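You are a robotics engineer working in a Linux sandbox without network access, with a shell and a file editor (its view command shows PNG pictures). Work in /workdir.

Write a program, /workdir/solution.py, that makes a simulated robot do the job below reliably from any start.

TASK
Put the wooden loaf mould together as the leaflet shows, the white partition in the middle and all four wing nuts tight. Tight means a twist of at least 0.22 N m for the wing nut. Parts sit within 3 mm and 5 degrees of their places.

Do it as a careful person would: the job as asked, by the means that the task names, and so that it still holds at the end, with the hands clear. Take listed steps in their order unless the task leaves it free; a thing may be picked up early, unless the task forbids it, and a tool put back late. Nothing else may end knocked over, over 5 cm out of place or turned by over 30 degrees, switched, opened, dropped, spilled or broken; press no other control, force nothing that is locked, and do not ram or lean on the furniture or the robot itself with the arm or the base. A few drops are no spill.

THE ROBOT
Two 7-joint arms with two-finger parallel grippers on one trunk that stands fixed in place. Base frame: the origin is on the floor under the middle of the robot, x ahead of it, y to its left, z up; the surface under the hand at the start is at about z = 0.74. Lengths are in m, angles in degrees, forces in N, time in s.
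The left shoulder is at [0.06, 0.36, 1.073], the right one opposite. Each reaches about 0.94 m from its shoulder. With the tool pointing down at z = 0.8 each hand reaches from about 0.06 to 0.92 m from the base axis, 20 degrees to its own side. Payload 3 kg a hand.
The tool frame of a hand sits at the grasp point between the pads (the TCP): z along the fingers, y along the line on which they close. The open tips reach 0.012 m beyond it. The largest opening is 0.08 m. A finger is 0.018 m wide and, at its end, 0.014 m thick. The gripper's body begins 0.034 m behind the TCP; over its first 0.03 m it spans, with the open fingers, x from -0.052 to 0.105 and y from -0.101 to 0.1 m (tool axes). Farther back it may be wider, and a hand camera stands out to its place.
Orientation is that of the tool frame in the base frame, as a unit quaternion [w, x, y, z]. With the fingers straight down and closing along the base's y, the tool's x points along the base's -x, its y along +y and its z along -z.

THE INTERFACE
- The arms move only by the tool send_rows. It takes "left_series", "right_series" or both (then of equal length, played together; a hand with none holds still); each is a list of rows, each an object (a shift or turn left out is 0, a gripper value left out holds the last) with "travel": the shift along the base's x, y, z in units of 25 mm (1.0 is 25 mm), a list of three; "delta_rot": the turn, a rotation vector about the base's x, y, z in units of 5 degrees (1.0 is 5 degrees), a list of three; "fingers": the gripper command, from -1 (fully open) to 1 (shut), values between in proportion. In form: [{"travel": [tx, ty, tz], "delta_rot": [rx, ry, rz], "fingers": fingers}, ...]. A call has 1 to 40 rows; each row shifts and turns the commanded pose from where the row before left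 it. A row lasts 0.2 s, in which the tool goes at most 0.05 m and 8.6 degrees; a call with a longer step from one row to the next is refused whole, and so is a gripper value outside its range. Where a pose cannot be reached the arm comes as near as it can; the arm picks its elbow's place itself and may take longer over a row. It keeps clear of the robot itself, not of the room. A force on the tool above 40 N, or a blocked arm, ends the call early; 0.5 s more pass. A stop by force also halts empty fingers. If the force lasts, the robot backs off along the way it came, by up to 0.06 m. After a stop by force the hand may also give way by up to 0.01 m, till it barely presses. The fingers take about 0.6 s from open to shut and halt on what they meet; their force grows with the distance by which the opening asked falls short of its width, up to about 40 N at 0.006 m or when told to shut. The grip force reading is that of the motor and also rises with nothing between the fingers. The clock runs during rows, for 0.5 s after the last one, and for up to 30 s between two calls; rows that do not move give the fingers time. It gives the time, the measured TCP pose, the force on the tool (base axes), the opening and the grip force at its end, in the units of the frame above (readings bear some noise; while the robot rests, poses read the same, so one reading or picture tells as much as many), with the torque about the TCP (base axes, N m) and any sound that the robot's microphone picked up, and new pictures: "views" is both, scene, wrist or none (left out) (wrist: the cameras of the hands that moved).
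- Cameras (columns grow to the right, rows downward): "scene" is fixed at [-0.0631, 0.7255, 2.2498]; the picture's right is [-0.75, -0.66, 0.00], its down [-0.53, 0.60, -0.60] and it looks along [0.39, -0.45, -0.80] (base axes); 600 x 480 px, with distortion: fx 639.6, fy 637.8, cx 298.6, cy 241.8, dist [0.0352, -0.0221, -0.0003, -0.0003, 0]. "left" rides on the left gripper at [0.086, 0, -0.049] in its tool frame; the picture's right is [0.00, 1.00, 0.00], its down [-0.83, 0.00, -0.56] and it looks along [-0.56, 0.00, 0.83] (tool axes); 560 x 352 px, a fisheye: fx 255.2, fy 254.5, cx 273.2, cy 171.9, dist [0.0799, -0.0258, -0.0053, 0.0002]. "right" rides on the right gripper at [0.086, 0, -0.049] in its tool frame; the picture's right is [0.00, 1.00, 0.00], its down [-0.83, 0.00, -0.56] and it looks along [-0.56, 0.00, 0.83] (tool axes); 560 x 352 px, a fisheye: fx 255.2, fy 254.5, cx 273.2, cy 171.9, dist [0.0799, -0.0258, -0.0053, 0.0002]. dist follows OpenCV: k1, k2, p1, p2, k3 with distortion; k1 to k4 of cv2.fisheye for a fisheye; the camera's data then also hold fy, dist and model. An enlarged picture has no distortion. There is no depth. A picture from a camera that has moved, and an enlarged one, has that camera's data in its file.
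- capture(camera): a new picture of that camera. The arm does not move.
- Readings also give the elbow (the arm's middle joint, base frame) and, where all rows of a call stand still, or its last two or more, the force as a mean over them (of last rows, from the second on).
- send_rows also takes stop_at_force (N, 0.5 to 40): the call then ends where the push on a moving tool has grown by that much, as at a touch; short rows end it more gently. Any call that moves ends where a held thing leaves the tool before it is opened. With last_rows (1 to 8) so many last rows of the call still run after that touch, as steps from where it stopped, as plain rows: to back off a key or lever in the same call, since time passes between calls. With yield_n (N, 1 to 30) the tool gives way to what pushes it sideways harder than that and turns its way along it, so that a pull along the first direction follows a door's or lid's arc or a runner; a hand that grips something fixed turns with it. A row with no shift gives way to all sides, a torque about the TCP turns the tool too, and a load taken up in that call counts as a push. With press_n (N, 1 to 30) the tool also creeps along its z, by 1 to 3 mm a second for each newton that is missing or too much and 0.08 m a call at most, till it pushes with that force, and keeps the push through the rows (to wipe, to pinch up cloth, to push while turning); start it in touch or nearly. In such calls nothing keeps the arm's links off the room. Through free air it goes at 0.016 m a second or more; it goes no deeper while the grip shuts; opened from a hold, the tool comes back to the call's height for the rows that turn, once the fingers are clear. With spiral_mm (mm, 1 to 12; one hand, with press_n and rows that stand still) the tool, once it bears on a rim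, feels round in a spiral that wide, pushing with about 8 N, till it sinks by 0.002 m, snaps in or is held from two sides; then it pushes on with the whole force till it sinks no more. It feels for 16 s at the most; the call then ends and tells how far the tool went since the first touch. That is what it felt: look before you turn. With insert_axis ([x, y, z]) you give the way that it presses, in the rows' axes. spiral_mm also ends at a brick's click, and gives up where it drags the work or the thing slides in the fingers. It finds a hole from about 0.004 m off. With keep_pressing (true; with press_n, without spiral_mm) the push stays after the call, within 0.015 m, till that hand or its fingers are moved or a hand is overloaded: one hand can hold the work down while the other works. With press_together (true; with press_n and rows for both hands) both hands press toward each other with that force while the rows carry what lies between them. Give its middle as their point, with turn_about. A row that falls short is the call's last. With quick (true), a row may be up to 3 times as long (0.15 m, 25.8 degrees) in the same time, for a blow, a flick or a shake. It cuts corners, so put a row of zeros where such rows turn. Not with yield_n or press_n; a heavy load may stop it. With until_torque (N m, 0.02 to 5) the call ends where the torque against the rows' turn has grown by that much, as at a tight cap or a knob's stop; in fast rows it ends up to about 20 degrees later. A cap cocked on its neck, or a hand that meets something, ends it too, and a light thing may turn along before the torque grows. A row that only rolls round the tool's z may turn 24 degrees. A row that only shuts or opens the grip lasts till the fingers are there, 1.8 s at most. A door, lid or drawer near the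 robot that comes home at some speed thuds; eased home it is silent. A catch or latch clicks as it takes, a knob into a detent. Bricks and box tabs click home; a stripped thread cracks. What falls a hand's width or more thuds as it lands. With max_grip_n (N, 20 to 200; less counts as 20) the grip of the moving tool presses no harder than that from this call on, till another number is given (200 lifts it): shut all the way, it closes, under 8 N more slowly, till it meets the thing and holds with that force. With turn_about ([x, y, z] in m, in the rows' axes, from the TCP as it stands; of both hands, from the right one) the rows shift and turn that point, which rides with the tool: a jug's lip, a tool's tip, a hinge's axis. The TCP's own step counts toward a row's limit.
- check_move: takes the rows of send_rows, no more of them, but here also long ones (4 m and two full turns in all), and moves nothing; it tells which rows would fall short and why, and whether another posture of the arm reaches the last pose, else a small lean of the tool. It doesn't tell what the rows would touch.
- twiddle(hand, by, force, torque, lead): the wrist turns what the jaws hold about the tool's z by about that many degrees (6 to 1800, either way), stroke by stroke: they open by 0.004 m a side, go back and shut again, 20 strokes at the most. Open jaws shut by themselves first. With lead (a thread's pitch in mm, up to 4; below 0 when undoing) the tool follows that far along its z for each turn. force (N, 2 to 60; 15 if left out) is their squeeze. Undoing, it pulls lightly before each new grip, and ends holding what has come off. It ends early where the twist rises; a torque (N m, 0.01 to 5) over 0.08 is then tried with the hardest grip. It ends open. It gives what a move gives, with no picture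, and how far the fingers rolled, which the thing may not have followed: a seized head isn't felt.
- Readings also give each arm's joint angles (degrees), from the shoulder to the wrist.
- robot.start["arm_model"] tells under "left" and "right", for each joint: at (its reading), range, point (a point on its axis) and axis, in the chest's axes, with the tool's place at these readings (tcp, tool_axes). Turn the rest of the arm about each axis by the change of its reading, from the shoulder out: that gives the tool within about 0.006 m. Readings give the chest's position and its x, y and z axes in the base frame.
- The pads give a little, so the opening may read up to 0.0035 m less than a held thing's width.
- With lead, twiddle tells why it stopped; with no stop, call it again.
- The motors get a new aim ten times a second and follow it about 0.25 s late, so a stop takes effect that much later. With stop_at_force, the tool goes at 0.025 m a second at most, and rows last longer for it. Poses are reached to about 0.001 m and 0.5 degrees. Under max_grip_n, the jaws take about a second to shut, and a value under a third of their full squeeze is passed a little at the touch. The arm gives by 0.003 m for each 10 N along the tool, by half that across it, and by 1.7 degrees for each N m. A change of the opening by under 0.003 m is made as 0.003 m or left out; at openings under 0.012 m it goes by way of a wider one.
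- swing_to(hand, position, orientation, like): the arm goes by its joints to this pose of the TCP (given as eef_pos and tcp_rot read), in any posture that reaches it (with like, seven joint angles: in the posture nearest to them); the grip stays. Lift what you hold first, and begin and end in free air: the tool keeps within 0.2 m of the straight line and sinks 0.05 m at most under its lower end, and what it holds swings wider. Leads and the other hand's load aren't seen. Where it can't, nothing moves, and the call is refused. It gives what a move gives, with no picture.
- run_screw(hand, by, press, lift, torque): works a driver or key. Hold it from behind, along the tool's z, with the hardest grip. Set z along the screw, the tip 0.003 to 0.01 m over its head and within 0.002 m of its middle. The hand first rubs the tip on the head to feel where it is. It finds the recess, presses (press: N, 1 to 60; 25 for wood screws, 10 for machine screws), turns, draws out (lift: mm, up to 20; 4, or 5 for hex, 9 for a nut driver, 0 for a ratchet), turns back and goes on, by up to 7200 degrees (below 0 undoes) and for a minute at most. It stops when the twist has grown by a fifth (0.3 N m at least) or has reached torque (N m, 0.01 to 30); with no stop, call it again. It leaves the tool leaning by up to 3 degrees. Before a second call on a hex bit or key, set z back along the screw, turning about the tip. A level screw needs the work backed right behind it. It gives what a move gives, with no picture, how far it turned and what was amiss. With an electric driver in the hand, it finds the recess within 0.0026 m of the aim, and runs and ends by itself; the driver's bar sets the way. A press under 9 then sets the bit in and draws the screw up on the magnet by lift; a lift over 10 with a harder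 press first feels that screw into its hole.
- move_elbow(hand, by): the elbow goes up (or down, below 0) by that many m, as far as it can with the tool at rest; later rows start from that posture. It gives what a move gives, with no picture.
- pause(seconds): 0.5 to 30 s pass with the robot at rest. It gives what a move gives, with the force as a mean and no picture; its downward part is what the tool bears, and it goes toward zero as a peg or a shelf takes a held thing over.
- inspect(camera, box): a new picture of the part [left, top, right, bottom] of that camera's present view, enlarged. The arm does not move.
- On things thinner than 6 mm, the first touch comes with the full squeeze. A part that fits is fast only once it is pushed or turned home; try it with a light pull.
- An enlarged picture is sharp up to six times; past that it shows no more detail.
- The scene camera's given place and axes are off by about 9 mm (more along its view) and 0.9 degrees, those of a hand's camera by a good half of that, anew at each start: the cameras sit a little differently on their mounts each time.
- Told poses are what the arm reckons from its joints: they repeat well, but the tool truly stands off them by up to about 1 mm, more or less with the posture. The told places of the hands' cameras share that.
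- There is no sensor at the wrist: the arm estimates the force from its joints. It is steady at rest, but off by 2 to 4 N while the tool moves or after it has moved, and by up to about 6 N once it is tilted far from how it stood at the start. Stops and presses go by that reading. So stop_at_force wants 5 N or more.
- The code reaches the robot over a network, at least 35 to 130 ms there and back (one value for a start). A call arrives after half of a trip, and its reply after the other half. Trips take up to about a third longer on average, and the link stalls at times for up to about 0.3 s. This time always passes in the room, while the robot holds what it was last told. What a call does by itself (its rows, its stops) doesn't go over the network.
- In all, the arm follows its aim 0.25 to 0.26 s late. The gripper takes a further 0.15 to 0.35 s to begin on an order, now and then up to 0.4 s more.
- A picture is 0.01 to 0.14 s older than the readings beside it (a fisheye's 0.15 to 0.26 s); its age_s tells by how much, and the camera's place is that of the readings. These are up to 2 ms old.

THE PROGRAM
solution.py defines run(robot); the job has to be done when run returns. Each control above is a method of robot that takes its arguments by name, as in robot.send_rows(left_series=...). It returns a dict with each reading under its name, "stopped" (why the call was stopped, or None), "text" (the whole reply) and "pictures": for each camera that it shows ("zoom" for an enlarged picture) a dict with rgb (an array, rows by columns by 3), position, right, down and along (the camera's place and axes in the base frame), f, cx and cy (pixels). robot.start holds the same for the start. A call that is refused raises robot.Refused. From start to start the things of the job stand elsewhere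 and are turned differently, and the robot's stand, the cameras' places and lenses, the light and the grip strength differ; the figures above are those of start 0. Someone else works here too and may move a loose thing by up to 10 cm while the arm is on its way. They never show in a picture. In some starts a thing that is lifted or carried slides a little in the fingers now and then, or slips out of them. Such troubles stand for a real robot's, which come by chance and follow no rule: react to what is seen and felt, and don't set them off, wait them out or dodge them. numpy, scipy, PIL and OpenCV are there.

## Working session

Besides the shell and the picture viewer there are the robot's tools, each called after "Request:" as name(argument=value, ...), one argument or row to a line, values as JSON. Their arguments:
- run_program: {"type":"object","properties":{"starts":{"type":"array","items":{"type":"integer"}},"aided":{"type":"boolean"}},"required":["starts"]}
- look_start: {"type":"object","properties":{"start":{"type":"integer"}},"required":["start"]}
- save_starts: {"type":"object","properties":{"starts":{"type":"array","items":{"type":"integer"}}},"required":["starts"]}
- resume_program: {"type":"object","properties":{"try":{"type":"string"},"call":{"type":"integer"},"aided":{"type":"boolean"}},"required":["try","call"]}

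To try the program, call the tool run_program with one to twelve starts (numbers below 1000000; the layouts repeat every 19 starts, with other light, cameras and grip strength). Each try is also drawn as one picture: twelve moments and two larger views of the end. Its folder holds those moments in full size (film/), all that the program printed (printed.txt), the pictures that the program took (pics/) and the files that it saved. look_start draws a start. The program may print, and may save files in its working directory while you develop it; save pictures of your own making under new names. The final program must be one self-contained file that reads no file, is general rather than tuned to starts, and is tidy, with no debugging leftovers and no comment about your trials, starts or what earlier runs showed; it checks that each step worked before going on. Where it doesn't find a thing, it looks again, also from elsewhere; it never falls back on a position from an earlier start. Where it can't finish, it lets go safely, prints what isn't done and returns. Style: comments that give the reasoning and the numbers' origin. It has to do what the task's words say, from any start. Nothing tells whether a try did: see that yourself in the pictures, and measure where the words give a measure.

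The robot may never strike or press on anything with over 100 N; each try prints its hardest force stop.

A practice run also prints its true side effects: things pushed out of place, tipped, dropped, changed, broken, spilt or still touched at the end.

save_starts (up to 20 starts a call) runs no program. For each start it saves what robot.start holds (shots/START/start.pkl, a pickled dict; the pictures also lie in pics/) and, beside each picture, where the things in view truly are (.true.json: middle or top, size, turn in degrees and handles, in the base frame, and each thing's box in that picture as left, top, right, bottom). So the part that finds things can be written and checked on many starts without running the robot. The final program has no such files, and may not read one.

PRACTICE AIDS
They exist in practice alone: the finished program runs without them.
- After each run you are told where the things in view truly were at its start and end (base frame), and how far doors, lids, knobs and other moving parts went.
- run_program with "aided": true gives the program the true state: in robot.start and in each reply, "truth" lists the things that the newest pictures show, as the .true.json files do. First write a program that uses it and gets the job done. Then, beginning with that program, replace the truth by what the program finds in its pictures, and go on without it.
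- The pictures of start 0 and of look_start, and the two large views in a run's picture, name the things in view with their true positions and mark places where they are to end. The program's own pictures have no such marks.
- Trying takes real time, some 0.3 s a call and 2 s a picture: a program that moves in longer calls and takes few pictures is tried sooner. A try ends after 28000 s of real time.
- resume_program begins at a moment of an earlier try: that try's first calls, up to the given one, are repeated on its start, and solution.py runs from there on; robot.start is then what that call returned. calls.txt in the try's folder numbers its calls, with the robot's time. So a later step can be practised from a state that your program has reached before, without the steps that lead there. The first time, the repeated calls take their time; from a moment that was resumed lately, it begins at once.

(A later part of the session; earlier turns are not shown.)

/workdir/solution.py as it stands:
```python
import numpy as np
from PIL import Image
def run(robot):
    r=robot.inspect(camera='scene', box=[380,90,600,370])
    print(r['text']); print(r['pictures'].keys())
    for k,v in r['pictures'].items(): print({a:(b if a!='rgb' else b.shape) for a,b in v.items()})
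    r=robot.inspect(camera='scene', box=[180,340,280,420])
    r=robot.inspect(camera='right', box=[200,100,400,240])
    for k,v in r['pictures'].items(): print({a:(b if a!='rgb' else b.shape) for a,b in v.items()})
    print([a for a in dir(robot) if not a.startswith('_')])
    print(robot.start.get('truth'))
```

Request:
run_program(
  starts=[1],
  aided=true,
)

```text
start 1: the program ran to its end; ended at 0 s after 3 calls; force stops 0; side effects: none; picture: runs/003_start1/film.png
truly, at the start (base frame, m): studded base board middle [0.715, 0.079, 0.786], turned -97.0 degrees; grooved side middle [0.674, 0.306, 0.779], turned -4.0 degrees; end wall middle [0.722, 0.405, 0.779], turned -94.0 degrees; grooved side middle [0.636, -0.142, 0.779], turned 3.0 degrees; end wall middle [0.68, -0.217, 0.779], turned -87.0 degrees; loaf partition middle [0.683, -0.287, 0.779], turned -87.0 degrees; wing nut middle [0.761, 0.454, 0.752], turned -58.0 degrees; wing nut middle [0.659, 0.484, 0.752], turned 180.0 degrees; wing nut middle [0.498, -0.202, 0.752], turned -42.0 degrees; wing nut middle [0.561, -0.219, 0.752], turned -133.0 degrees; right mould parts board middle [0.64, -0.214, 0.749], turned -87.0 degrees; left mould parts board middle [0.679, 0.378, 0.749], turned -94.0 degrees
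truly, at the end (base frame, m): studded base board middle [0.715, 0.079, 0.786], turned -97.0 degrees; grooved side middle [0.674, 0.306, 0.779], turned -4.0 degrees; end wall middle [0.722, 0.405, 0.779], turned -94.0 degrees; grooved side middle [0.636, -0.142, 0.779], turned 3.0 degrees; end wall middle [0.68, -0.217, 0.779], turned -87.0 degrees; loaf partition middle [0.683, -0.287, 0.779], turned -87.0 degrees; wing nut middle [0.761, 0.454, 0.752], turned -58.0 degrees; wing nut middle [0.659, 0.484, 0.752], turned 180.0 degrees; wing nut middle [0.498, -0.202, 0.752], turned -42.0 degrees; wing nut middle [0.561, -0.219, 0.752], turned -133.0 degrees; right mould parts board middle [0.64, -0.214, 0.749], turned -87.0 degrees; left mould parts board middle [0.679, 0.378, 0.749], turned -94.0 degrees
1.71 times; it has an f, cx and cy of its own
dict_keys(['zoom'])
{'position': array([ 0.6319, -0.6474,  1.3995]), 'right': array([ 0.9988, -0.0483,  0.    ]), 'down': array([-0.0305, -0.63  , -0.776 ]), 'along': array([ 0.0375,  0.7751, -0.6307]), 'f': 828.8, 'cx': 80.7, 'cy': 259.2, 'age_s': 0.03, 'rgb': (479, 600, 3)}
{'position': array([ 0.4607, -0.1988,  1.0904]), 'right': array([ 7.e-04,  1.e+00, -2.e-04]), 'down': array([ 8.277e-01, -5.000e-04,  5.612e-01]), 'along': array([ 5.612e-01, -7.000e-04, -8.277e-01]), 'f': 664.1, 'cx': 198.7, 'cy': 285.4, 'age_s': 0.208, 'rgb': (560, 560, 3)}
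['Refused', 'start']
[{'name': 'studded base board', 'centre': [0.715, 0.079, 0.786], 'size': [0.29, 0.14, 0.092], 'yaw': -97.0, 'tilt': 0, 'foot_top_z': [0.74, 0.832]}, {'name': 'grooved side', 'centre': [0.674, 0.306, 0.779], 'size': [0.27, 0.024, 0.066], 'yaw': -4.0, 'tilt': 0, 'foot_top_z': [0.746, 0.812]}, {'name': 'end wall', 'centre': [0.722, 0.405, 0.779], 'size': [0.01, 0.09, 0.066], 'yaw': -94.0, 'tilt': 0, 'foot_top_z': [0.746, 0.812]}, {'name': 'grooved side', 'centre': [0.636, -0.142, 0.779], 'size': [0.27, 0.024, 0.066], 'yaw': 3.0, 'tilt': 0, 'foot_top_z': [0.746, 0.812]}, {'name': 'end wall', 'centre': [0.68, -0.217, 0.779], 'size': [0.01, 0.09, 0.066], 'yaw': -87.0, 'tilt': 0, 'foot_top_z': [0.746, 0.812]}, {'name': 'loaf partition', 'centre': [0.683, -0.287, 0.779], 'size': [0.01, 0.09, 0.066], 'yaw': -87.0, 'tilt': 0, 'foot_top_z': [0.746, 0.812]}, {'name': 'wing nut', 'centre': [0.761, 0.454, 0.752], 'size': [0.036, 0.015, 0.02], 'yaw': -58.0, 'tilt': 98, 'foot_top_z': [0.743, 0.761]}, {'name': 'wing nut', 'centre': [0.659, 0.484, 0.752], 'size': [0.036, 0.015, 0.02], 'yaw': 180.0, 'tilt': 122, 'foot_top_z': [0.739, 0.764]}, {'name': 'wing nut', 'centre': [0.498, -0.202, 0.752], 'size': [0.036, 0.015, 0.02], 'yaw': -42.0, 'tilt': 98, 'foot_top_z': [0.739, 0.764]}, {'name': 'wing nut', 'centre': [0.561, -0.219, 0.752], 'size': [0.036, 0.015, 0.02], 'yaw': -133.0, 'tilt': 116, 'foot_top_z': [0.741, 0.763]}, {'name': 'right mould parts board', 'centre': [0.64, -0.214, 0.749], 'size': [0.22, 0.31, 0.018], 'yaw': -87.0, 'tilt': 0, 'foot_top_z': [0.74, 0.758]}, {'name': 'left mould parts board', 'centre': [0.679, 0.378, 0.749], 'size': [0.22, 0.31, 0.018], 'yaw': -94.0, 'tilt': 0, 'foot_top_z': [0.74, 0.758]}]
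```

View /workdir/tmp/scenes0.png

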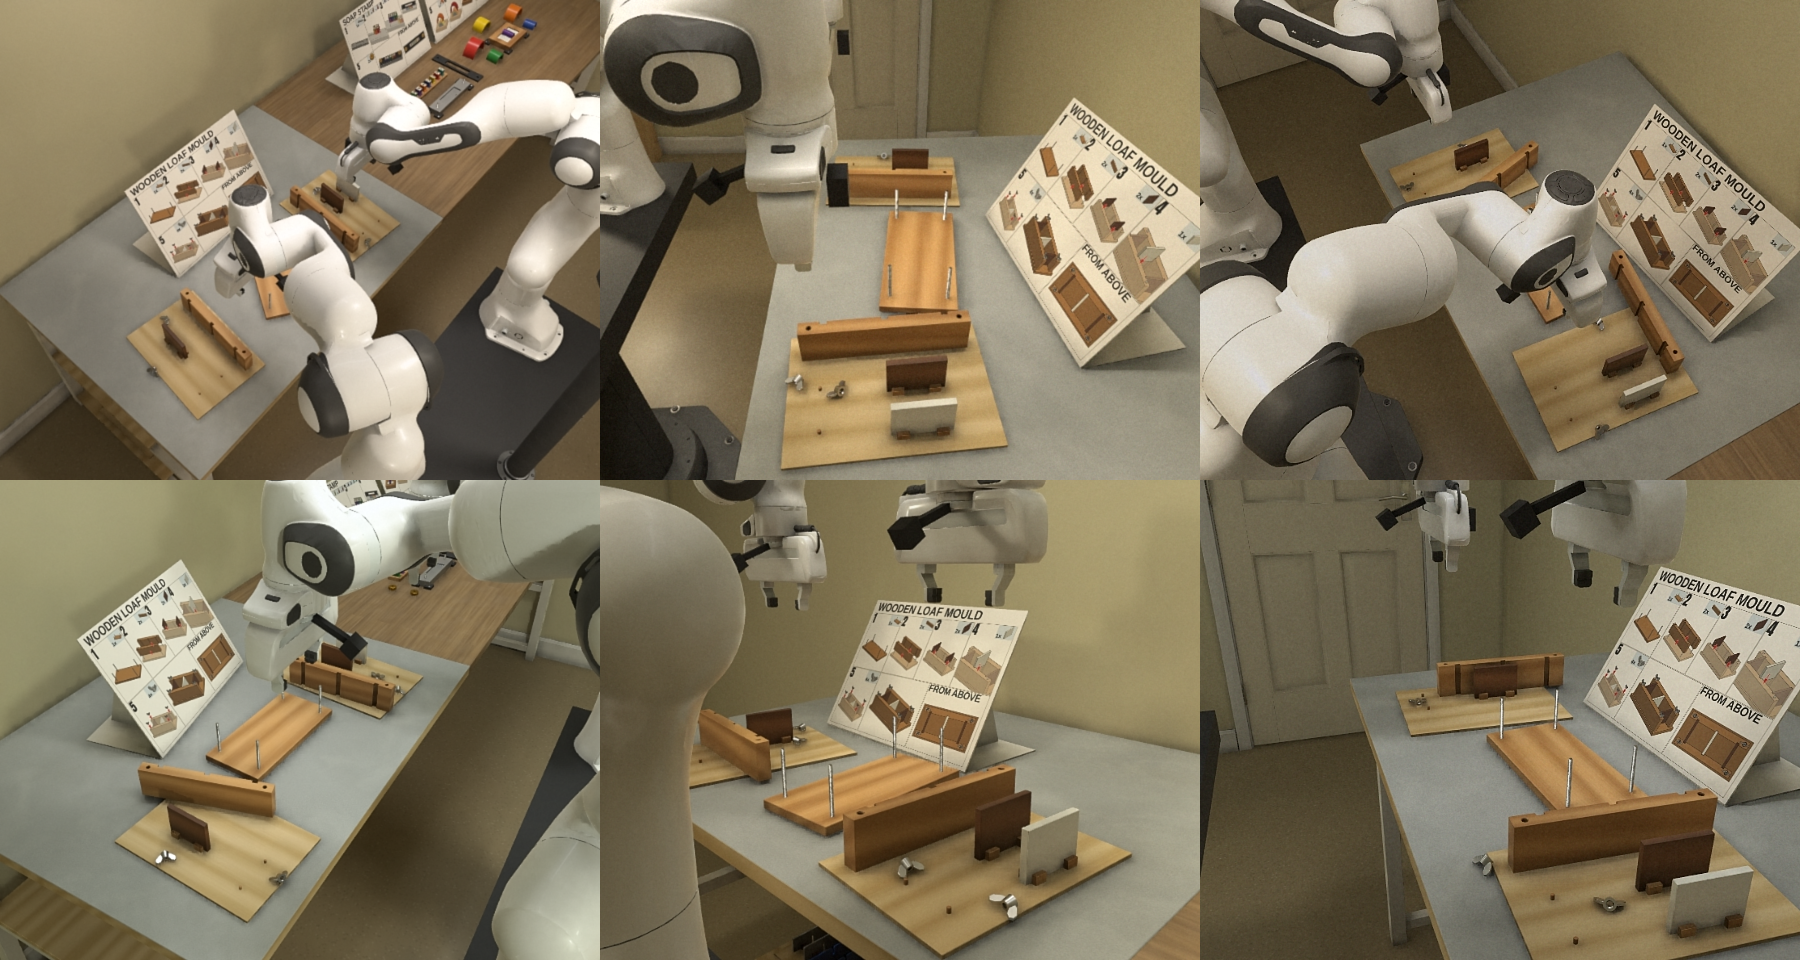

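```bash
cd /workdir; ls -R runs/003_start1; cat runs/003_start1/printed.txt | head -20; cat runs/003_start1/calls.txt
```

```text
runs/003_start1:
calls.txt
film
film.png
pics
printed.txt
solution.py

runs/003_start1/film:
00_0s.png
01_0s.png
02_0s.png
03_0s.png
04_0s.png
05_0s.png
06_0s.png
07_0s.png
08_0s.png
09_0s.png
10_0s.png
11_0s.png

runs/003_start1/pics:
000_left.json
000_left.png
000_right.json
000_right.png
000_scene.json
000_scene.png
001_zoom.json
001_zoom.png
002_zoom.json
002_zoom.png
003_zoom.json
003_zoom.png
1.71 times; it has an f, cx and cy of its own
dict_keys(['zoom'])
{'position': array([ 0.6319, -0.6474,  1.3995]), 'right': array([ 0.9988, -0.0483,  0.    ]), 'down': array([-0.0305, -0.63  , -0.776 ]), 'along': array([ 0.0375,  0.7751, -0.6307]), 'f': 828.8, 'cx': 80.7, 'cy': 259.2, 'age_s': 0.03, 'rgb': (479, 600, 3)}
{'position': array([ 0.4607, -0.1988,  1.0904]), 'right': array([ 7.e-04,  1.e+00, -2.e-04]), 'down': array([ 8.277e-01, -5.000e-04,  5.612e-01]), 'along': array([ 5.612e-01, -7.000e-04, -8.277e-01]), 'f': 664.1, 'cx': 198.7, 'cy': 285.4, 'age_s': 0.208, 'rgb': (560, 560, 3)}
['Refused', 'start']
[{'name': 'studded base board', 'centre': [0.715, 0.079, 0.786], 'size': [0.29, 0.14, 0.092], 'yaw': -97.0, 'tilt': 0, 'foot_top_z': [0.74, 0.832]}, {'name': 'grooved side', 'centre': [0.674, 0.306, 0.779], 'size': [0.27, 0.024, 0.066], 'yaw': -4.0, 'tilt': 0, 'foot_top_z': [0.746, 0.812]}, {'name': 'end wall', 'centre': [0.722, 0.405, 0.779], 'size': [0.01, 0.09, 0.066], 'yaw': -94.0, 'tilt': 0, 'foot_top_z': [0.746, 0.812]}, {'name': 'grooved side', 'centre': [0.636, -0.142, 0.779], 'size': [0.27, 0.024, 0.066], 'yaw': 3.0, 'tilt': 0, 'foot_top_z': [0.746, 0.812]}, {'name': 'end wall', 'centre': [0.68, -0.217, 0.779], 'size': [0.01, 0.09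, 0.066], 'yaw': -87.0, 'tilt': 0, 'foot_top_z': [0.746, 0.812]}, {'name': 'loaf partition', 'centre': [0.683, -0.287, 0.779], 'size': [0.01, 0.09, 0.066], 'yaw': -87.0, 'tilt': 0, 'foot_top_z': [0.746, 0.812]}, {'name': 'wing nut', 'centre': [0.761, 0.454, 0.752], 'size': [0.036, 0.015, 0.02], 'yaw': -58.0, 'tilt': 98, 'foot_top_z': [0.743, 0.761]}, {'name': 'wing nut', 'centre': [0.659, 0.484, 0.752], 'size': [0.036, 0.015, 0.02], 'yaw': 180.0, 'tilt': 122, 'foot_top_z': [0.739, 0.764]}, {'name': 'wing nut', 'centre': [0.498, -0.202, 0.752], 'size': [0.036, 0.015, 0.02], 'yaw': -42.0, 'tilt': 98, 'foot_top_z': [0.739, 0.764]}, {'name': 'wing nut', 'centre': [0.561, -0.219, 0.752], 'size': [0.036, 0.015, 0.02], 'yaw': -133.0, 'tilt': 116, 'foot_top_z': [0.741, 0.763]}, {'name': 'right mould parts board', 'centre': [0.64, -0.214, 0.749], 'size': [0.22, 0.31, 0.018], 'yaw': -87.0, 'tilt': 0, 'foot_top_z': [0.74, 0.758]}, {'name': 'left mould parts board', 'centre': [0.679, 0.378, 0.749], 'size': [0.22, 0.31, 0.018], 'yaw': -94.0, 'tilt': 0, 'foot_top_z': [0.74, 0.758]}]
1 0.1 s inspect
2 0.2 s inspect
3 0.3 s inspect
```

View /workdir/tmp/scenes1.png

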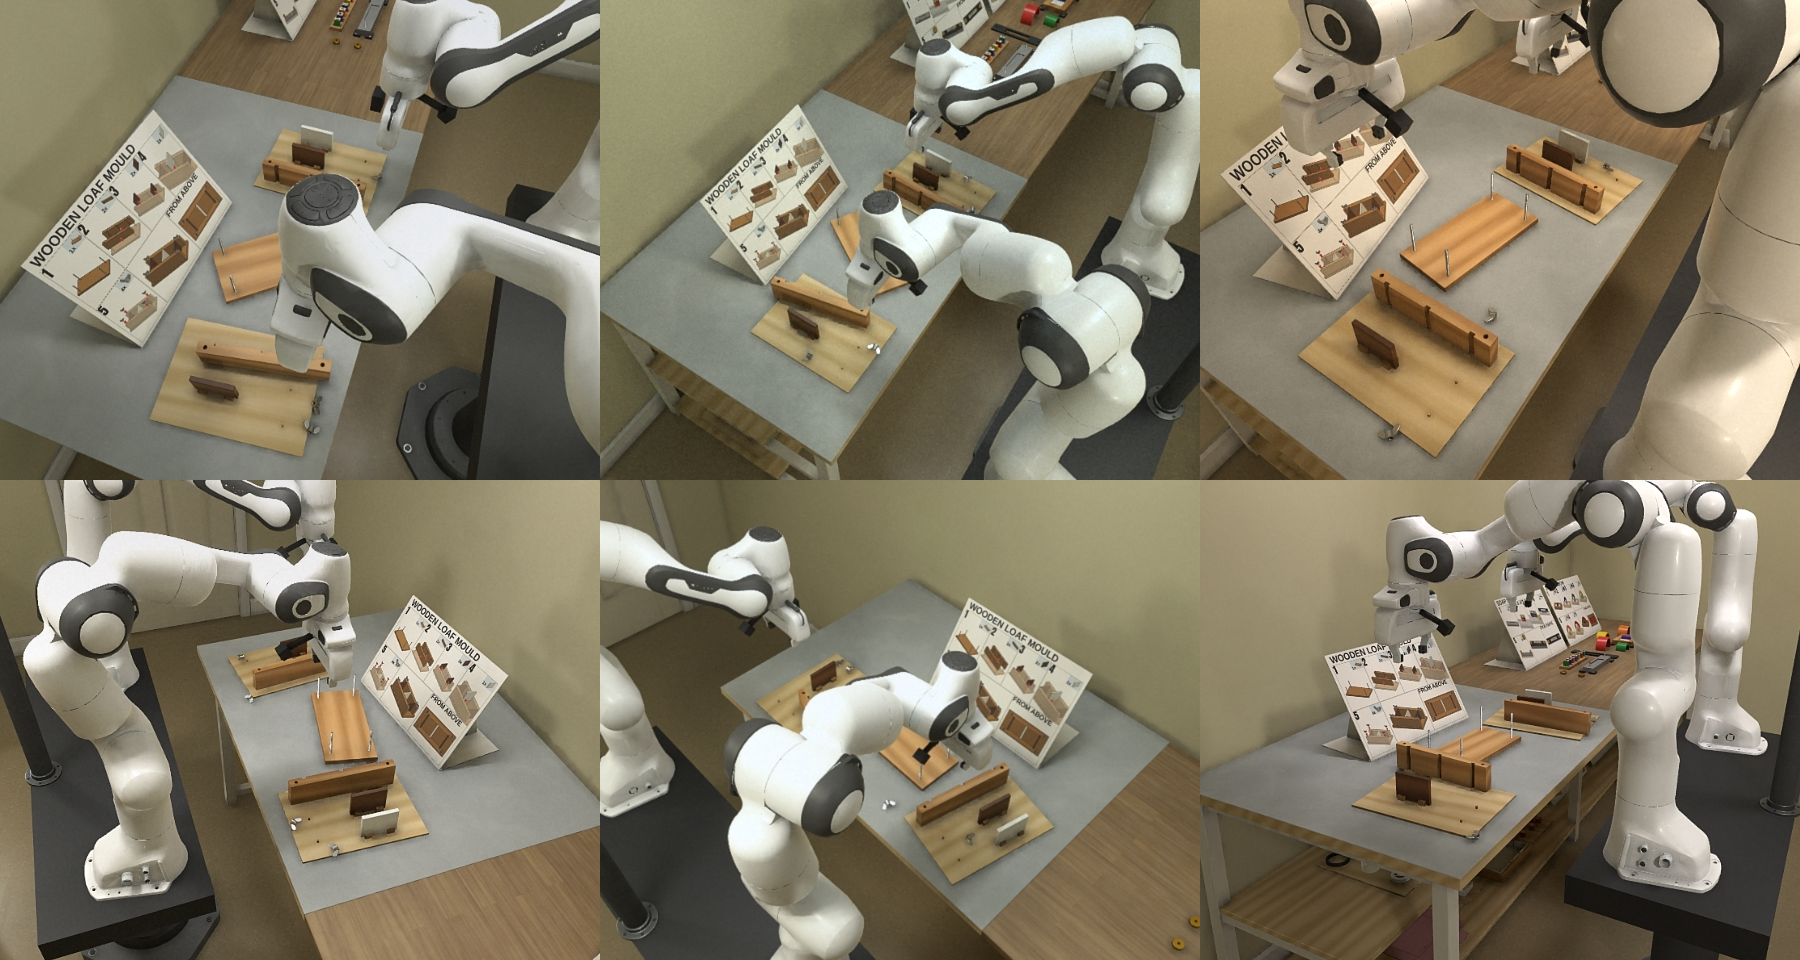

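```bash
cd /workdir; mkdir -p src; cat > src/dev0.py <<'E'
import numpy as np, cv2, pickle
from scipy.spatial.transform import Rotation as Rot
from PIL import Image
def q2R(q): return Rot.from_quat([q[1],q[2],q[3],q[0]]).as_matrix()
def Rz(a): return Rot.from_euler('z',a,degrees=True).as_matrix()
def Ry(a): return Rot.from_euler('y',a,degrees=True).as_matrix()
def Rx(a): return Rot.from_euler('x',a,degrees=True).as_matrix()
DOWN=np.diag([-1.,1,-1])
class B:
    def __init__(s,robot): s.r=robot; s.s=robot.start
    def pose(s,h): return np.array(s.s[h+'_eef_pos']), q2R(s.s[h+'_tcp_rot'])
    def go(s,h,p,R=None,fingers=None,step=0.04,**kw):
        p0,R0=s.pose(h)
        if R is None: R=R0
        d=np.array(p)-p0; rv=np.degrees(Rot.from_matrix(R@R0.T).as_rotvec())
        n=int(max(1,np.ceil(np.linalg.norm(d)/step),np.ceil(np.linalg.norm(rv)/8)))
        row={'travel':list(d/n/0.025),'delta_rot':list(rv/n/5)}
        if fingers is not None: row['fingers']=fingers
        rows=[row]*n
        while rows:
            s.s=s.r.send_rows(**{h+'_series':rows[:40]},**kw); rows=rows[40:]
        print(h,'->',np.round(p,4),'got',s.s[h+'_eef_pos'],s.s['stopped'],s.s['t'],s.s[h+'_joint angles'],s.s[h+'_contact_force'])
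        return s.s
E
cat src/dev0.py - > solution.py <<'E'
def run(robot):
    b=B(robot)
    robot.inspect(camera='scene', box=[225,115,435,295])
    robot.inspect(camera='scene', box=[255,130,345,205])
    robot.inspect(camera='scene', box=[330,135,430,215])
    robot.inspect(camera='scene', box=[230,185,330,265])
    robot.inspect(camera='scene', box=[305,200,405,290])
    robot.inspect(camera='scene', box=[280,360,440,450])
    robot.inspect(camera='scene', box=[285,365,335,410])
    robot.inspect(camera='scene', box=[380,400,430,445])
    r=b.go('right',[0.47,-0.33,0.90],DOWN,views='wrist')
    print(r['text'])
    robot.inspect(camera='right', box=[200,0,400,140])
    r=b.go('right',[0.42,-0.31,0.82],DOWN,views='wrist')
    robot.inspect(camera='right', box=[230,60,330,160])
    r=b.go('right',[0.47,-0.33,0.95],DOWN)
    r=b.go('left',[0.52,-0.05,0.95],DOWN,views='both')
E
```

```text
(no output)
```

Request:
run_program(
  starts=[4],
  aided=true,
)

```text
start 4: the program ran to its end; ended at 8 s after 14 calls; force stops 1, the hardest at 40 N; side effects: none; picture: runs/004_start4/film.png
truly, at the start (base frame, m): studded base board middle [0.521, -0.084, 0.786], turned 3.0 degrees; grooved side middle [0.447, 0.201, 0.779], turned -97.0 degrees; end wall middle [0.546, 0.231, 0.779], turned -101.0 degrees; grooved side middle [0.479, -0.268, 0.779], turned -6.0 degrees; end wall middle [0.511, -0.349, 0.779], turned -96.0 degrees; loaf partition middle [0.503, -0.418, 0.779], turned -96.0 degrees; wing nut middle [0.584, 0.19, 0.752], turned 23.0 degrees; wing nut middle [0.639, 0.266, 0.752], turned -80.0 degrees; wing nut middle [0.388, -0.308, 0.752], turned -6.0 degrees; wing nut middle [0.405, -0.43, 0.752], turned -98.0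 degrees; left mould parts board middle [0.501, 0.209, 0.749], turned -101.0 degrees; right mould parts board middle [0.472, -0.34, 0.749], turned -96.0 degrees; loaf mould leaflet middle [0.801, 0.065, 0.873], turned -94.0 degrees
truly, at the end (base frame, m): studded base board middle [0.521, -0.084, 0.786], turned 3.0 degrees; grooved side middle [0.447, 0.201, 0.779], turned -97.0 degrees; end wall middle [0.546, 0.231, 0.779], turned -101.0 degrees; grooved side middle [0.479, -0.268, 0.779], turned -6.0 degrees; end wall middle [0.511, -0.349, 0.779], turned -96.0 degrees; loaf partition middle [0.503, -0.418, 0.779], turned -96.0 degrees; wing nut middle [0.584, 0.19, 0.752], turned 23.0 degrees; wing nut middle [0.639, 0.266, 0.752], turned -80.0 degrees; wing nut middle [0.388, -0.308, 0.752], turned -6.0 degrees; wing nut middle [0.405, -0.43, 0.752], turned -98.0 degrees; right mould parts board middle [0.472, -0.34, 0.749], turned -96.0 degrees; loaf mould leaflet middle [0.801, 0.065, 0.873], turned -94.0 degrees; left mould parts board middle [0.501, 0.209, 0.749], turned -101.0 degrees
right -> [ 0.47 -0.33  0.9 ] got [0.47, -0.3297, 0.9007] None 2.7 [2.8, -4.8, 1.5, 154.0, 0.3, 30.8, 4.0] [-0.3, -2.0, -0.8]
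t: 2.7
left_eef_pos: [0.5566, 0.1666, 1.0226]
left_tcp_rot: [0.0, 0.0, 1.0, 0.0]
left_contact_force: [-1.3, 1.6, -0.6]
left_ft_torque: [-0.18, -0.09, 0.09]
left_opening: 0.0799
left_finger_force: 0.1
left_joint angles: [15.5, 0.6, 5.8, 125.3, -0.1, 54.0, 21.3]
left_elbow: [0.1398, 0.329, 1.3879]
right_eef_pos: [0.47, -0.3297, 0.9007]
right_tcp_rot: [0.001, 0.0, 1.0, 0.0]
right_contact_force: [-0.3, -2.0, -0.8]
right_ft_torque: [0.24, -0.17, 0.19]
right_opening: 0.0799
right_finger_force: 0.1
right_joint angles: [2.8, -4.8, 1.5, 154.0, 0.3, 30.8, 4.0]
right_elbow: [0.1151, -0.355, 1.3949]
right joints allow a turn about the tool's z of: [110.0, -210.0]
chest position: [-0.0003, 0.0001, 1.0731]
chest axes: [[1.0, 0.0, 0.0002], [0.0, 1.0, -0.0001], [-0.0002, 0.0001, 1.0]]
right -> [ 0.42 -0.31  0.82] got [0.4221, -0.3111, 0.8243] stopped in row 3 (right hand): the force on the tool passed its limit at 40 N (the readings are from after the stop); the commanded pose is now the measured one 4.3 [4.3, 3.7, 3.3, 162.0, -0.2, 14.4, 7.7] [-1.0, 1.2, 1.9]
right -> [ 0.47 -0.33  0.95] got [0.4702, -0.3308, 0.9496] None 5.8 [2.7, -12.0, 1.4, 152.2, 0.4, 40.1, 3.8] [-0.4, -0.9, -1.1]
left -> [ 0.52 -0.05  0.95] got [0.5203, -0.0497, 0.9498] None 7.7 [28.9, 20.0, 13.7, 110.9, -6.2, 49.9, 45.9] [-1.7, 1.4, -0.3]
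```

```bash
cd /workdir; ls runs/004_start4/pics; cat > tmp/mont.py <<'E'
import sys
from PIL import Image
out=sys.argv[1]; cols=int(sys.argv[2]); ims=[Image.open(f).convert('RGB') for f in sys.argv[3:]]
w=max(i.width for i in ims); h=max(i.height for i in ims)
W=Image.new('RGB',(w*cols,h*((len(ims)+cols-1)//cols)))
for k,i in enumerate(ims): W.paste(i,((k%cols)*w,(k//cols)*h))
W.save(out)
E
P=runs/004_start4/pics; python3 tmp/mont.py tmp/a.png 3 $P/00[1-6]_zoom.png; python3 tmp/mont.py tmp/b.png 3 $P/00[7-9]*.png $P/01*.png
```

```text
000_left.json
000_left.png
000_right.json
000_right.png
000_scene.json
000_scene.png
001_zoom.json
001_zoom.png
002_zoom.json
002_zoom.png
003_zoom.json
003_zoom.png
004_zoom.json
004_zoom.png
005_zoom.json
005_zoom.png
006_zoom.json
006_zoom.png
007_zoom.json
007_zoom.png
008_zoom.json
008_zoom.png
009_right.json
009_right.png
010_zoom.json
010_zoom.png
011_right.json
011_right.png
012_zoom.json
012_zoom.png
015_left.json
015_left.png
015_scene.json
015_scene.png
```

View /workdir/tmp/a.png

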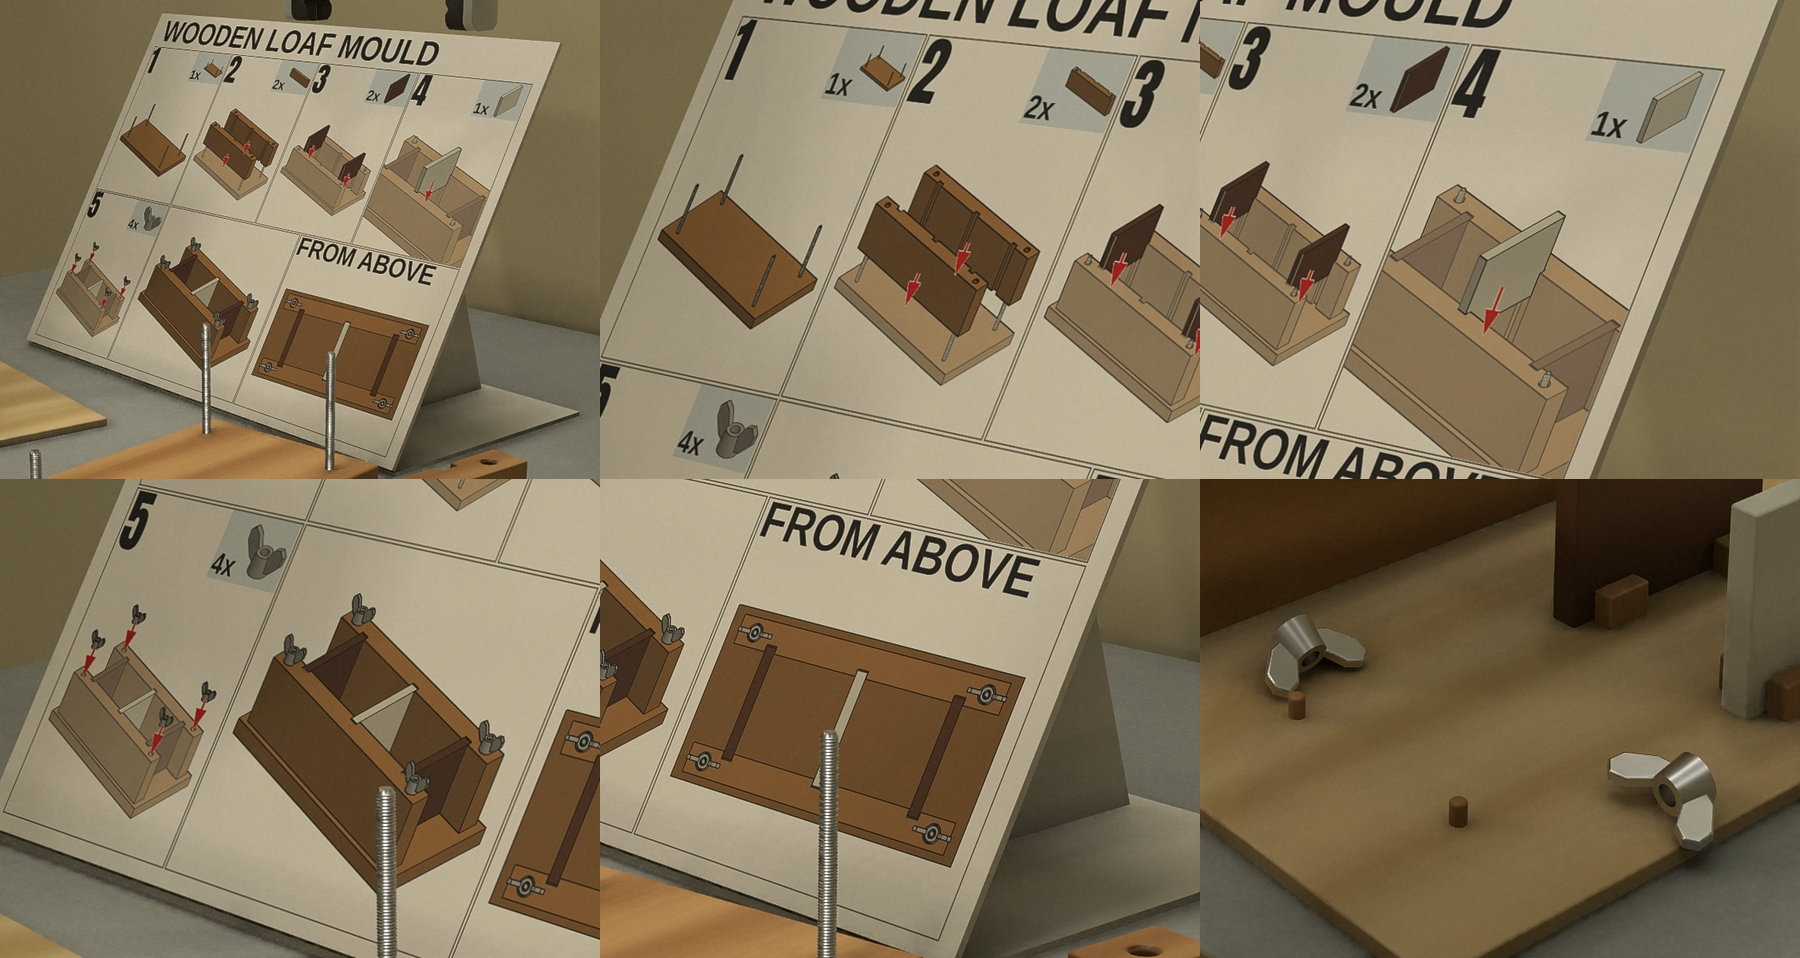

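View /workdir/tmp/b.png

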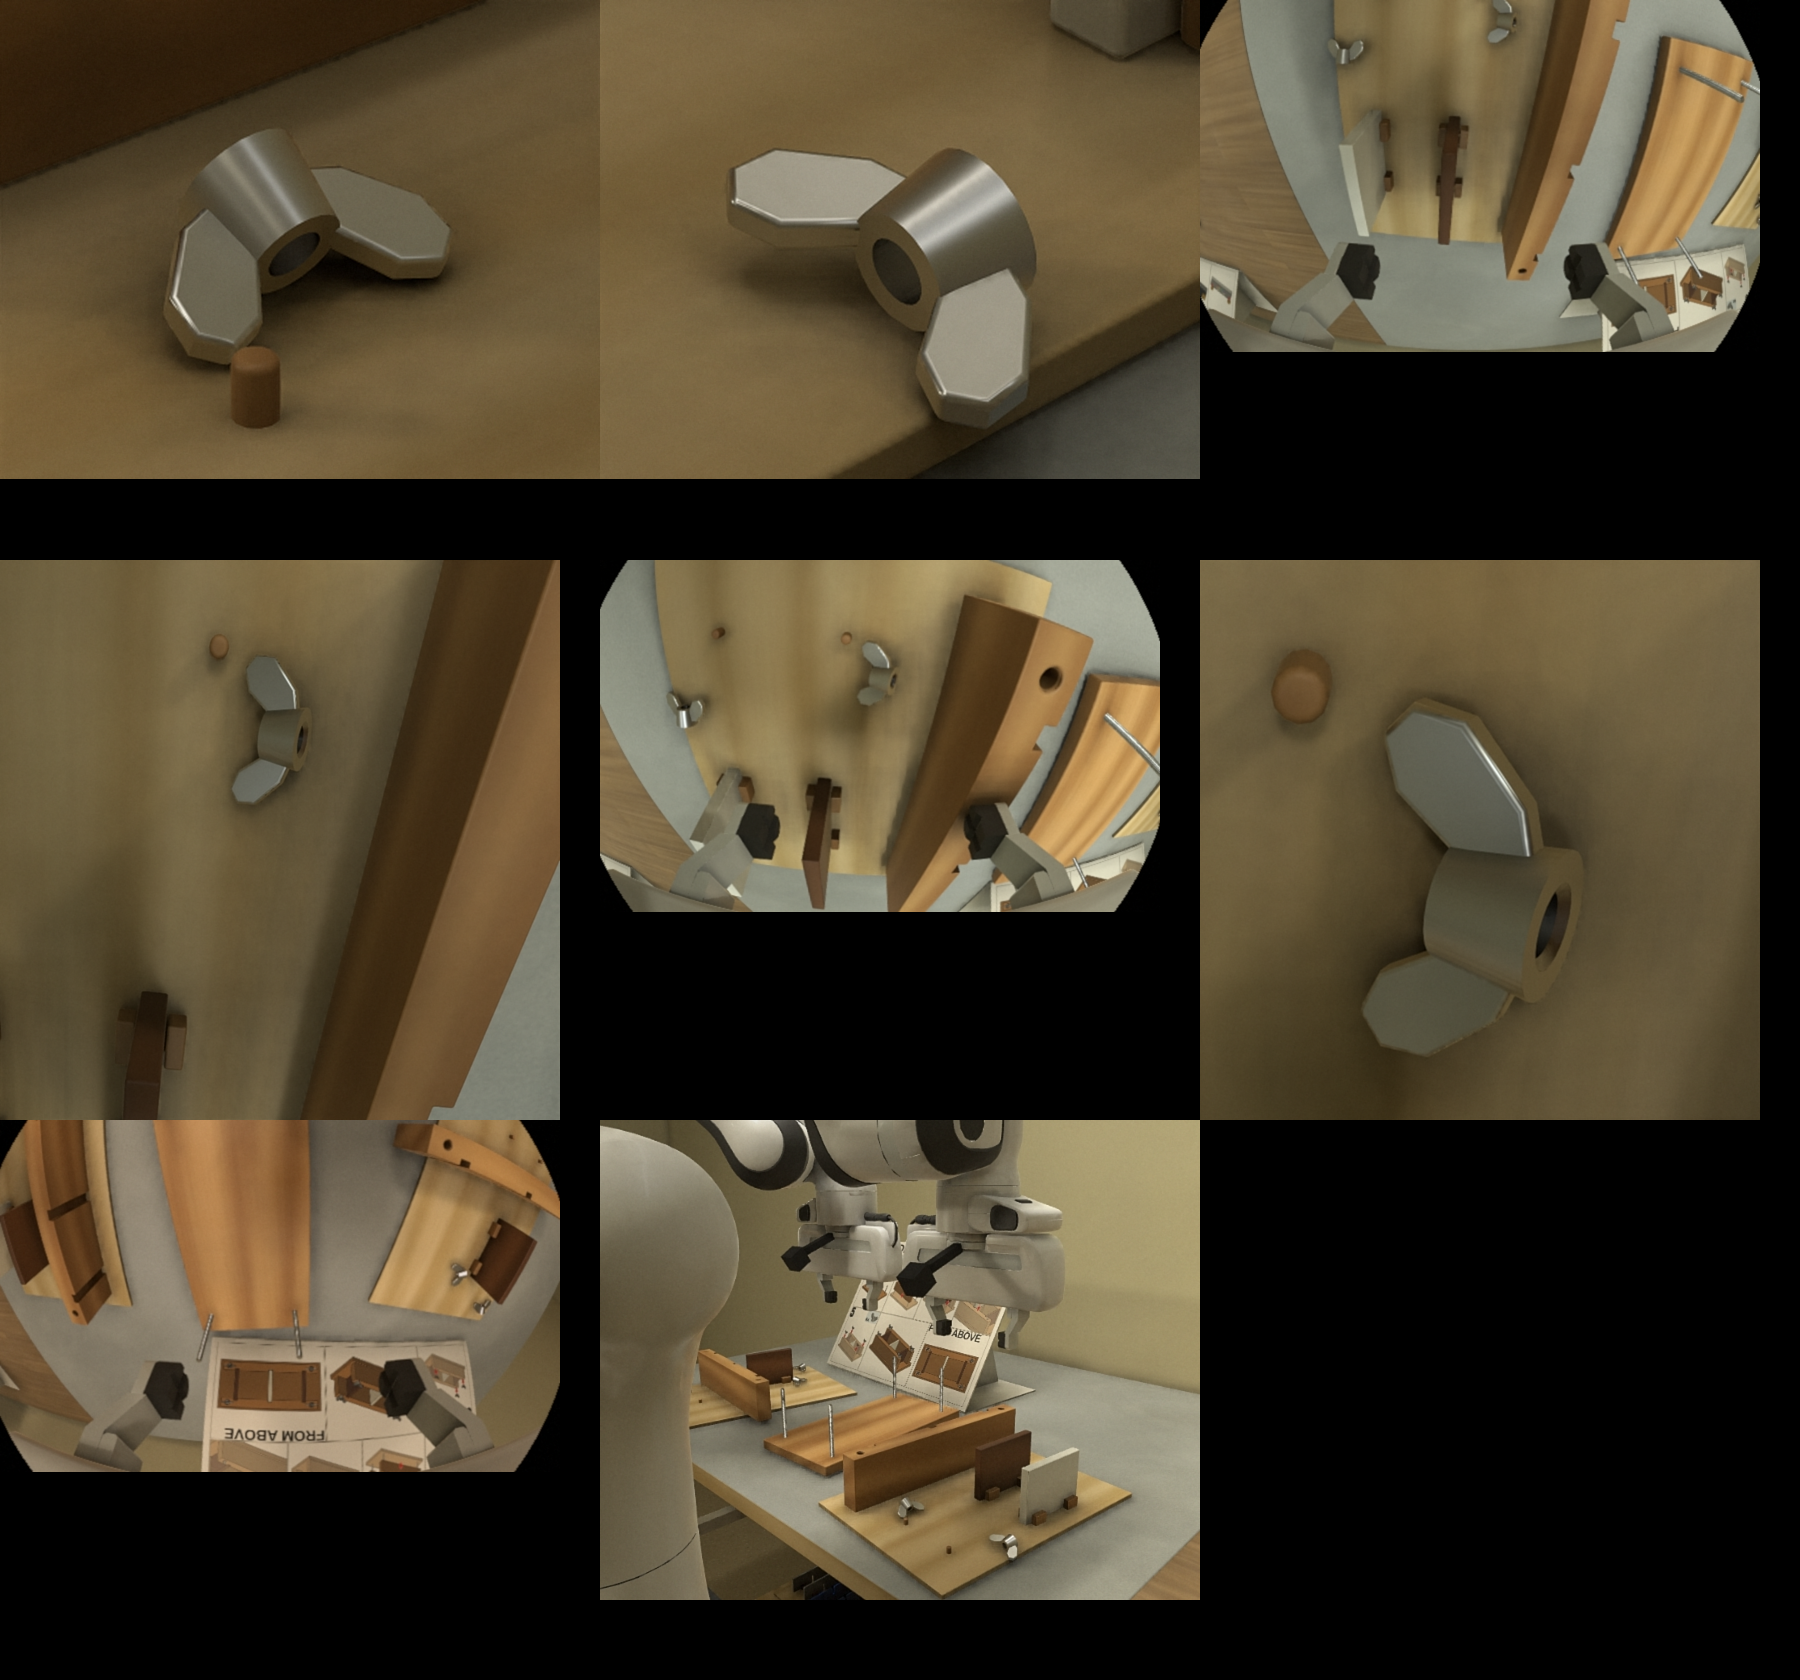

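```bash
cd /workdir; python3 -m pip list 2>/dev/null | head -40; which gcc g++ cc; cat src/dev0.py - > solution.py <<'E'
import time
def zoom_at(robot,cam,pic,p,half):
    d=np.array(p)-pic['position']; v=np.array([d@pic['right'],d@pic['down'],d@pic['along']])
    if pic['model']=='fisheye':
        th=np.arctan2(np.hypot(v[0],v[1]),v[2]); k=pic['dist']; td=th*(1+k[0]*th**2+k[1]*th**4+k[2]*th**6+k[3]*th**8)
        u=v[:2]/np.hypot(v[0],v[1])*td
    else: u=v[:2]/v[2]
    x=pic['cx']+pic['f']*u[0]; y=pic['cy']+pic['fy']*u[1]
    H,W=pic['rgb'].shape[:2]
    x=min(max(x,half),W-half); y=min(max(y,half),H-half)
    return robot.inspect(camera=cam,box=[int(x-half),int(y-half),int(x+half),int(y+half)])['pictures']['zoom']
def run(robot):
    b=B(robot); out=[]; t0=time.time()
    b.go('left',[0.45,0.42,1.05],DOWN)
    # hand shape
    sc=robot.start['pictures']['scene']
    for yaw in (0,-90,90):
        b.go('right',[0.45,-0.15,0.98],Rz(yaw)@DOWN)
        zoom_at(robot,'scene',sc,[0.45,-0.15,1.03],100)
    c=np.array([0.521,-0.084,0.754])
    for yaw,off,z,tilt in [(0,(-0.03,0),1.05,0),(0,(-0.03,-0.15),1.05,0),(0,(0.05,-0.08),0.98,0),(60,(0,-0.03),1.0,0),(120,(-0.05,-0.03),1.0,0),(180,(-0.08,0),1.0,0),(90,(0,0),0.95,20),(-60,(0,-0.03),1.0,0),(-90,(0,-0.03),1.0,20),(0,(0.0,-0.03),1.0,20)]:
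        r=b.go('right',[c[0]+off[0],c[1]+off[1],z],Rz(yaw)@Ry(tilt)@DOWN)
        r=robot.capture(camera='right'); p=r['pictures']['right']; 
        rec={'pic':p,'pos':r.get('right_eef_pos',b.s['right_eef_pos']),'q':r.get('right_tcp_rot',b.s['right_tcp_rot']),'zoom':[]}
        print(r['text'][:300], time.time()-t0)
        for pt in ([0.641-0.003,-0.084+0.058,0.80],[0.401+0.003,-0.084-0.058,0.80]):
            rec['zoom'].append(zoom_at(robot,'right',p,pt,50))
        out.append(rec)
    pickle.dump(out,open('cal4.pkl','wb'))
E
```

```text
which: no gcc in (/usr/local/sbin:/usr/local/bin:/usr/sbin:/usr/bin:/sbin:/bin)
which: no g++ in (/usr/local/sbin:/usr/local/bin:/usr/sbin:/usr/bin:/sbin:/bin)
which: no cc in (/usr/local/sbin:/usr/local/bin:/usr/sbin:/usr/bin:/sbin:/bin)
```

Request:
run_program(
  starts=[4],
)

```text
start 4: the program ran to its end; ended at 39 s after 47 calls; force stops 0; side effects: none; picture: runs/005_start4/film.png
truly, at the start (base frame, m): studded base board middle [0.521, -0.084, 0.786], turned 3.0 degrees; grooved side middle [0.447, 0.201, 0.779], turned -97.0 degrees; end wall middle [0.546, 0.231, 0.779], turned -101.0 degrees; grooved side middle [0.479, -0.268, 0.779], turned -6.0 degrees; end wall middle [0.511, -0.349, 0.779], turned -96.0 degrees; loaf partition middle [0.503, -0.418, 0.779], turned -96.0 degrees; wing nut middle [0.584, 0.19, 0.752], turned 23.0 degrees; wing nut middle [0.639, 0.266, 0.752], turned -80.0 degrees; wing nut middle [0.388, -0.308, 0.752], turned -6.0 degrees; wing nut middle [0.405, -0.43, 0.752], turned -98.0 degrees; left mould parts board middle [0.501, 0.209, 0.749], turned -101.0 degrees; right mould parts board middle [0.472, -0.34, 0.749], turned -96.0 degrees; loaf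 mould leaflet middle [0.801, 0.065, 0.873], turned -94.0 degrees
truly, at the end (base frame, m): studded base board middle [0.521, -0.084, 0.786], turned 3.0 degrees; grooved side middle [0.447, 0.201, 0.779], turned -97.0 degrees; end wall middle [0.546, 0.231, 0.779], turned -101.0 degrees; grooved side middle [0.479, -0.268, 0.779], turned -6.0 degrees; end wall middle [0.511, -0.349, 0.779], turned -96.0 degrees; loaf partition middle [0.503, -0.418, 0.779], turned -96.0 degrees; wing nut middle [0.584, 0.19, 0.752], turned 23.0 degrees; wing nut middle [0.639, 0.266, 0.752], turned -80.0 degrees; wing nut middle [0.388, -0.308, 0.752], turned -6.0 degrees; wing nut middle [0.405, -0.43, 0.752], turned -98.0 degrees; right mould parts board middle [0.472, -0.34, 0.749], turned -96.0 degrees; loaf mould leaflet middle [0.801, 0.065, 0.873], turned -94.0 degrees; left mould parts board middle [0.501, 0.209, 0.749], turned -101.0 degrees
left -> [0.45 0.42 1.05] got [0.4498, 0.4198, 1.0493] None 2.0 [1.9, -26.0, -10.4, 148.1, -5.1, 57.5, -4.7] [-0.6, 0.6, 0.0]
right -> [ 0.45 -0.15  0.98] got [0.4494, -0.15, 0.9795] None 3.6 [12.8, -10.8, 15.7, 145.2, 3.9, 45.3, 25.6] [0.4, -1.4, -1.2]
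right -> [ 0.45 -0.15  0.98] got [0.4496, -0.1498, 0.9801] None 6.7 [3.8, -11.4, 24.7, 145.0, 6.5, 45.7, 113.6] [0.7, 1.0, 0.0]
right -> [ 0.45 -0.15  0.98] got [0.4506, -0.1518, 0.9799] None 9.3 [-67.3, -98.7, 71.4, 137.6, 82.0, 108.9, 118.8] [0.8, -0.5, 0.2]
right -> [ 0.491 -0.084  1.05 ] got [0.49, -0.0831, 1.0512] None 13.7 [-63.5, -62.1, 75.4, 122.3, 59.0, 86.6, -8.7] [-1.0, -0.6, 0.0]
taken 13.100962400436401
right -> [ 0.491 -0.234  1.05 ] got [0.4906, -0.2343, 1.0497] None 15.5 [-67.5, -59.9, 68.7, 134.5, 54.6, 82.5, -25.1] [-1.3, 1.1, -0.8]
taken 17.28483510017395
right -> [ 0.571 -0.164  0.98 ] got [0.5713, -0.1639, 0.9797] None 17.3 [-81.7, -59.5, 88.0, 119.8, 61.8, 77.0, -18.9] [-1.4, -0.2, -1.2]
taken 20.502437114715576
right -> [ 0.521 -0.114  1.   ] got [0.5208, -0.1141, 0.9997] None 19.9 [-68.3, -49.9, 85.2, 124.9, 53.6, 71.7, -68.7] [-1.4, -1.7, 0.5]
taken 25.033483266830444
right -> [ 0.471 -0.114  1.   ] got [0.4715, -0.1147, 0.9996] None 22.5 [-53.6, -40.3, 78.9, 134.3, 45.0, 63.4, -121.8] [0.3, -1.2, 0.7]
taken 29.098110914230347
right -> [ 0.441 -0.084  1.   ] got [0.4411, -0.0841, 1.0003] None 25.1 [-41.0, -29.7, 74.2, 137.0, 34.3, 56.8, -169.8] [0.2, 0.1, -0.7]
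taken 33.71424841880798
right -> [ 0.521 -0.084  0.95 ] got [0.5215, -0.0842, 0.9496] None 28.5 [-72.1, -59.0, 95.6, 116.7, 42.9, 72.3, -86.4] [0.6, 0.7, 1.2]
taken 38.29672574996948
right -> [ 0.521 -0.114  1.   ] got [0.5215, -0.1142, 1.0009] None 33.3 [-72.5, -73.8, 78.6, 122.8, 70.3, 90.4, 43.4] [1.0, -0.6, -0.3]
taken 43.73638153076172
right -> [ 0.521 -0.114  1.   ] got [0.5207, -0.1138, 0.9994] None 35.3 [-73.7, -67.1, 78.5, 129.0, 83.3, 92.4, 65.7] [-1.5, -0.1, -2.4]
taken 47.54994821548462
right -> [ 0.521 -0.114  1.   ] got [0.5206, -0.1141, 1.001] None 38.7 [-85.0, -58.7, 88.4, 108.8, 55.6, 101.5, -12.5] [0.3, -0.6, -0.3]
taken 52.338993072509766
```

```bash
cd /workdir; ls runs/005*/ runs/005*/pics | head -100
```

```text
runs/005_start4/:
cal4.pkl
calls.txt
film
film.png
pics
printed.txt
solution.py

runs/005_start4/pics:
000_left.json
000_left.png
000_right.json
000_right.png
000_scene.json
000_scene.png
003_zoom.json
003_zoom.png
006_zoom.json
006_zoom.png
008_zoom.json
008_zoom.png
011_right.json
011_right.png
012_zoom.json
012_zoom.png
013_zoom.json
013_zoom.png
015_right.json
015_right.png
016_zoom.json
016_zoom.png
017_zoom.json
017_zoom.png
019_right.json
019_right.png
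020_zoom.json
020_zoom.png
021_zoom.json
021_zoom.png
024_right.json
024_right.png
025_zoom.json
025_zoom.png
026_zoom.json
026_zoom.png
028_right.json
028_right.png
029_zoom.json
029_zoom.png
030_zoom.json
030_zoom.png
033_right.json
033_right.png
034_zoom.json
034_zoom.png
035_zoom.json
035_zoom.png
037_right.json
037_right.png
038_zoom.json
038_zoom.png
039_zoom.json
039_zoom.png
042_right.json
042_right.png
043_zoom.json
043_zoom.png
044_zoom.json
044_zoom.png
046_right.json
046_right.png
047_zoom.json
047_zoom.png
048_zoom.json
048_zoom.png
051_right.json
051_right.png
052_zoom.json
052_zoom.png
053_zoom.json
053_zoom.png
```

```bash
cd /workdir; P=runs/005_start4/pics; python3 tmp/mont.py tmp/a.png 3 $P/00[3-8]_zoom.png $P/012_zoom.png $P/013_zoom.png $P/030_zoom.png; python3 tmp/mont.py tmp/b.png 3 $P/0[1-5]*_right.png
```

```text
(no output)
```

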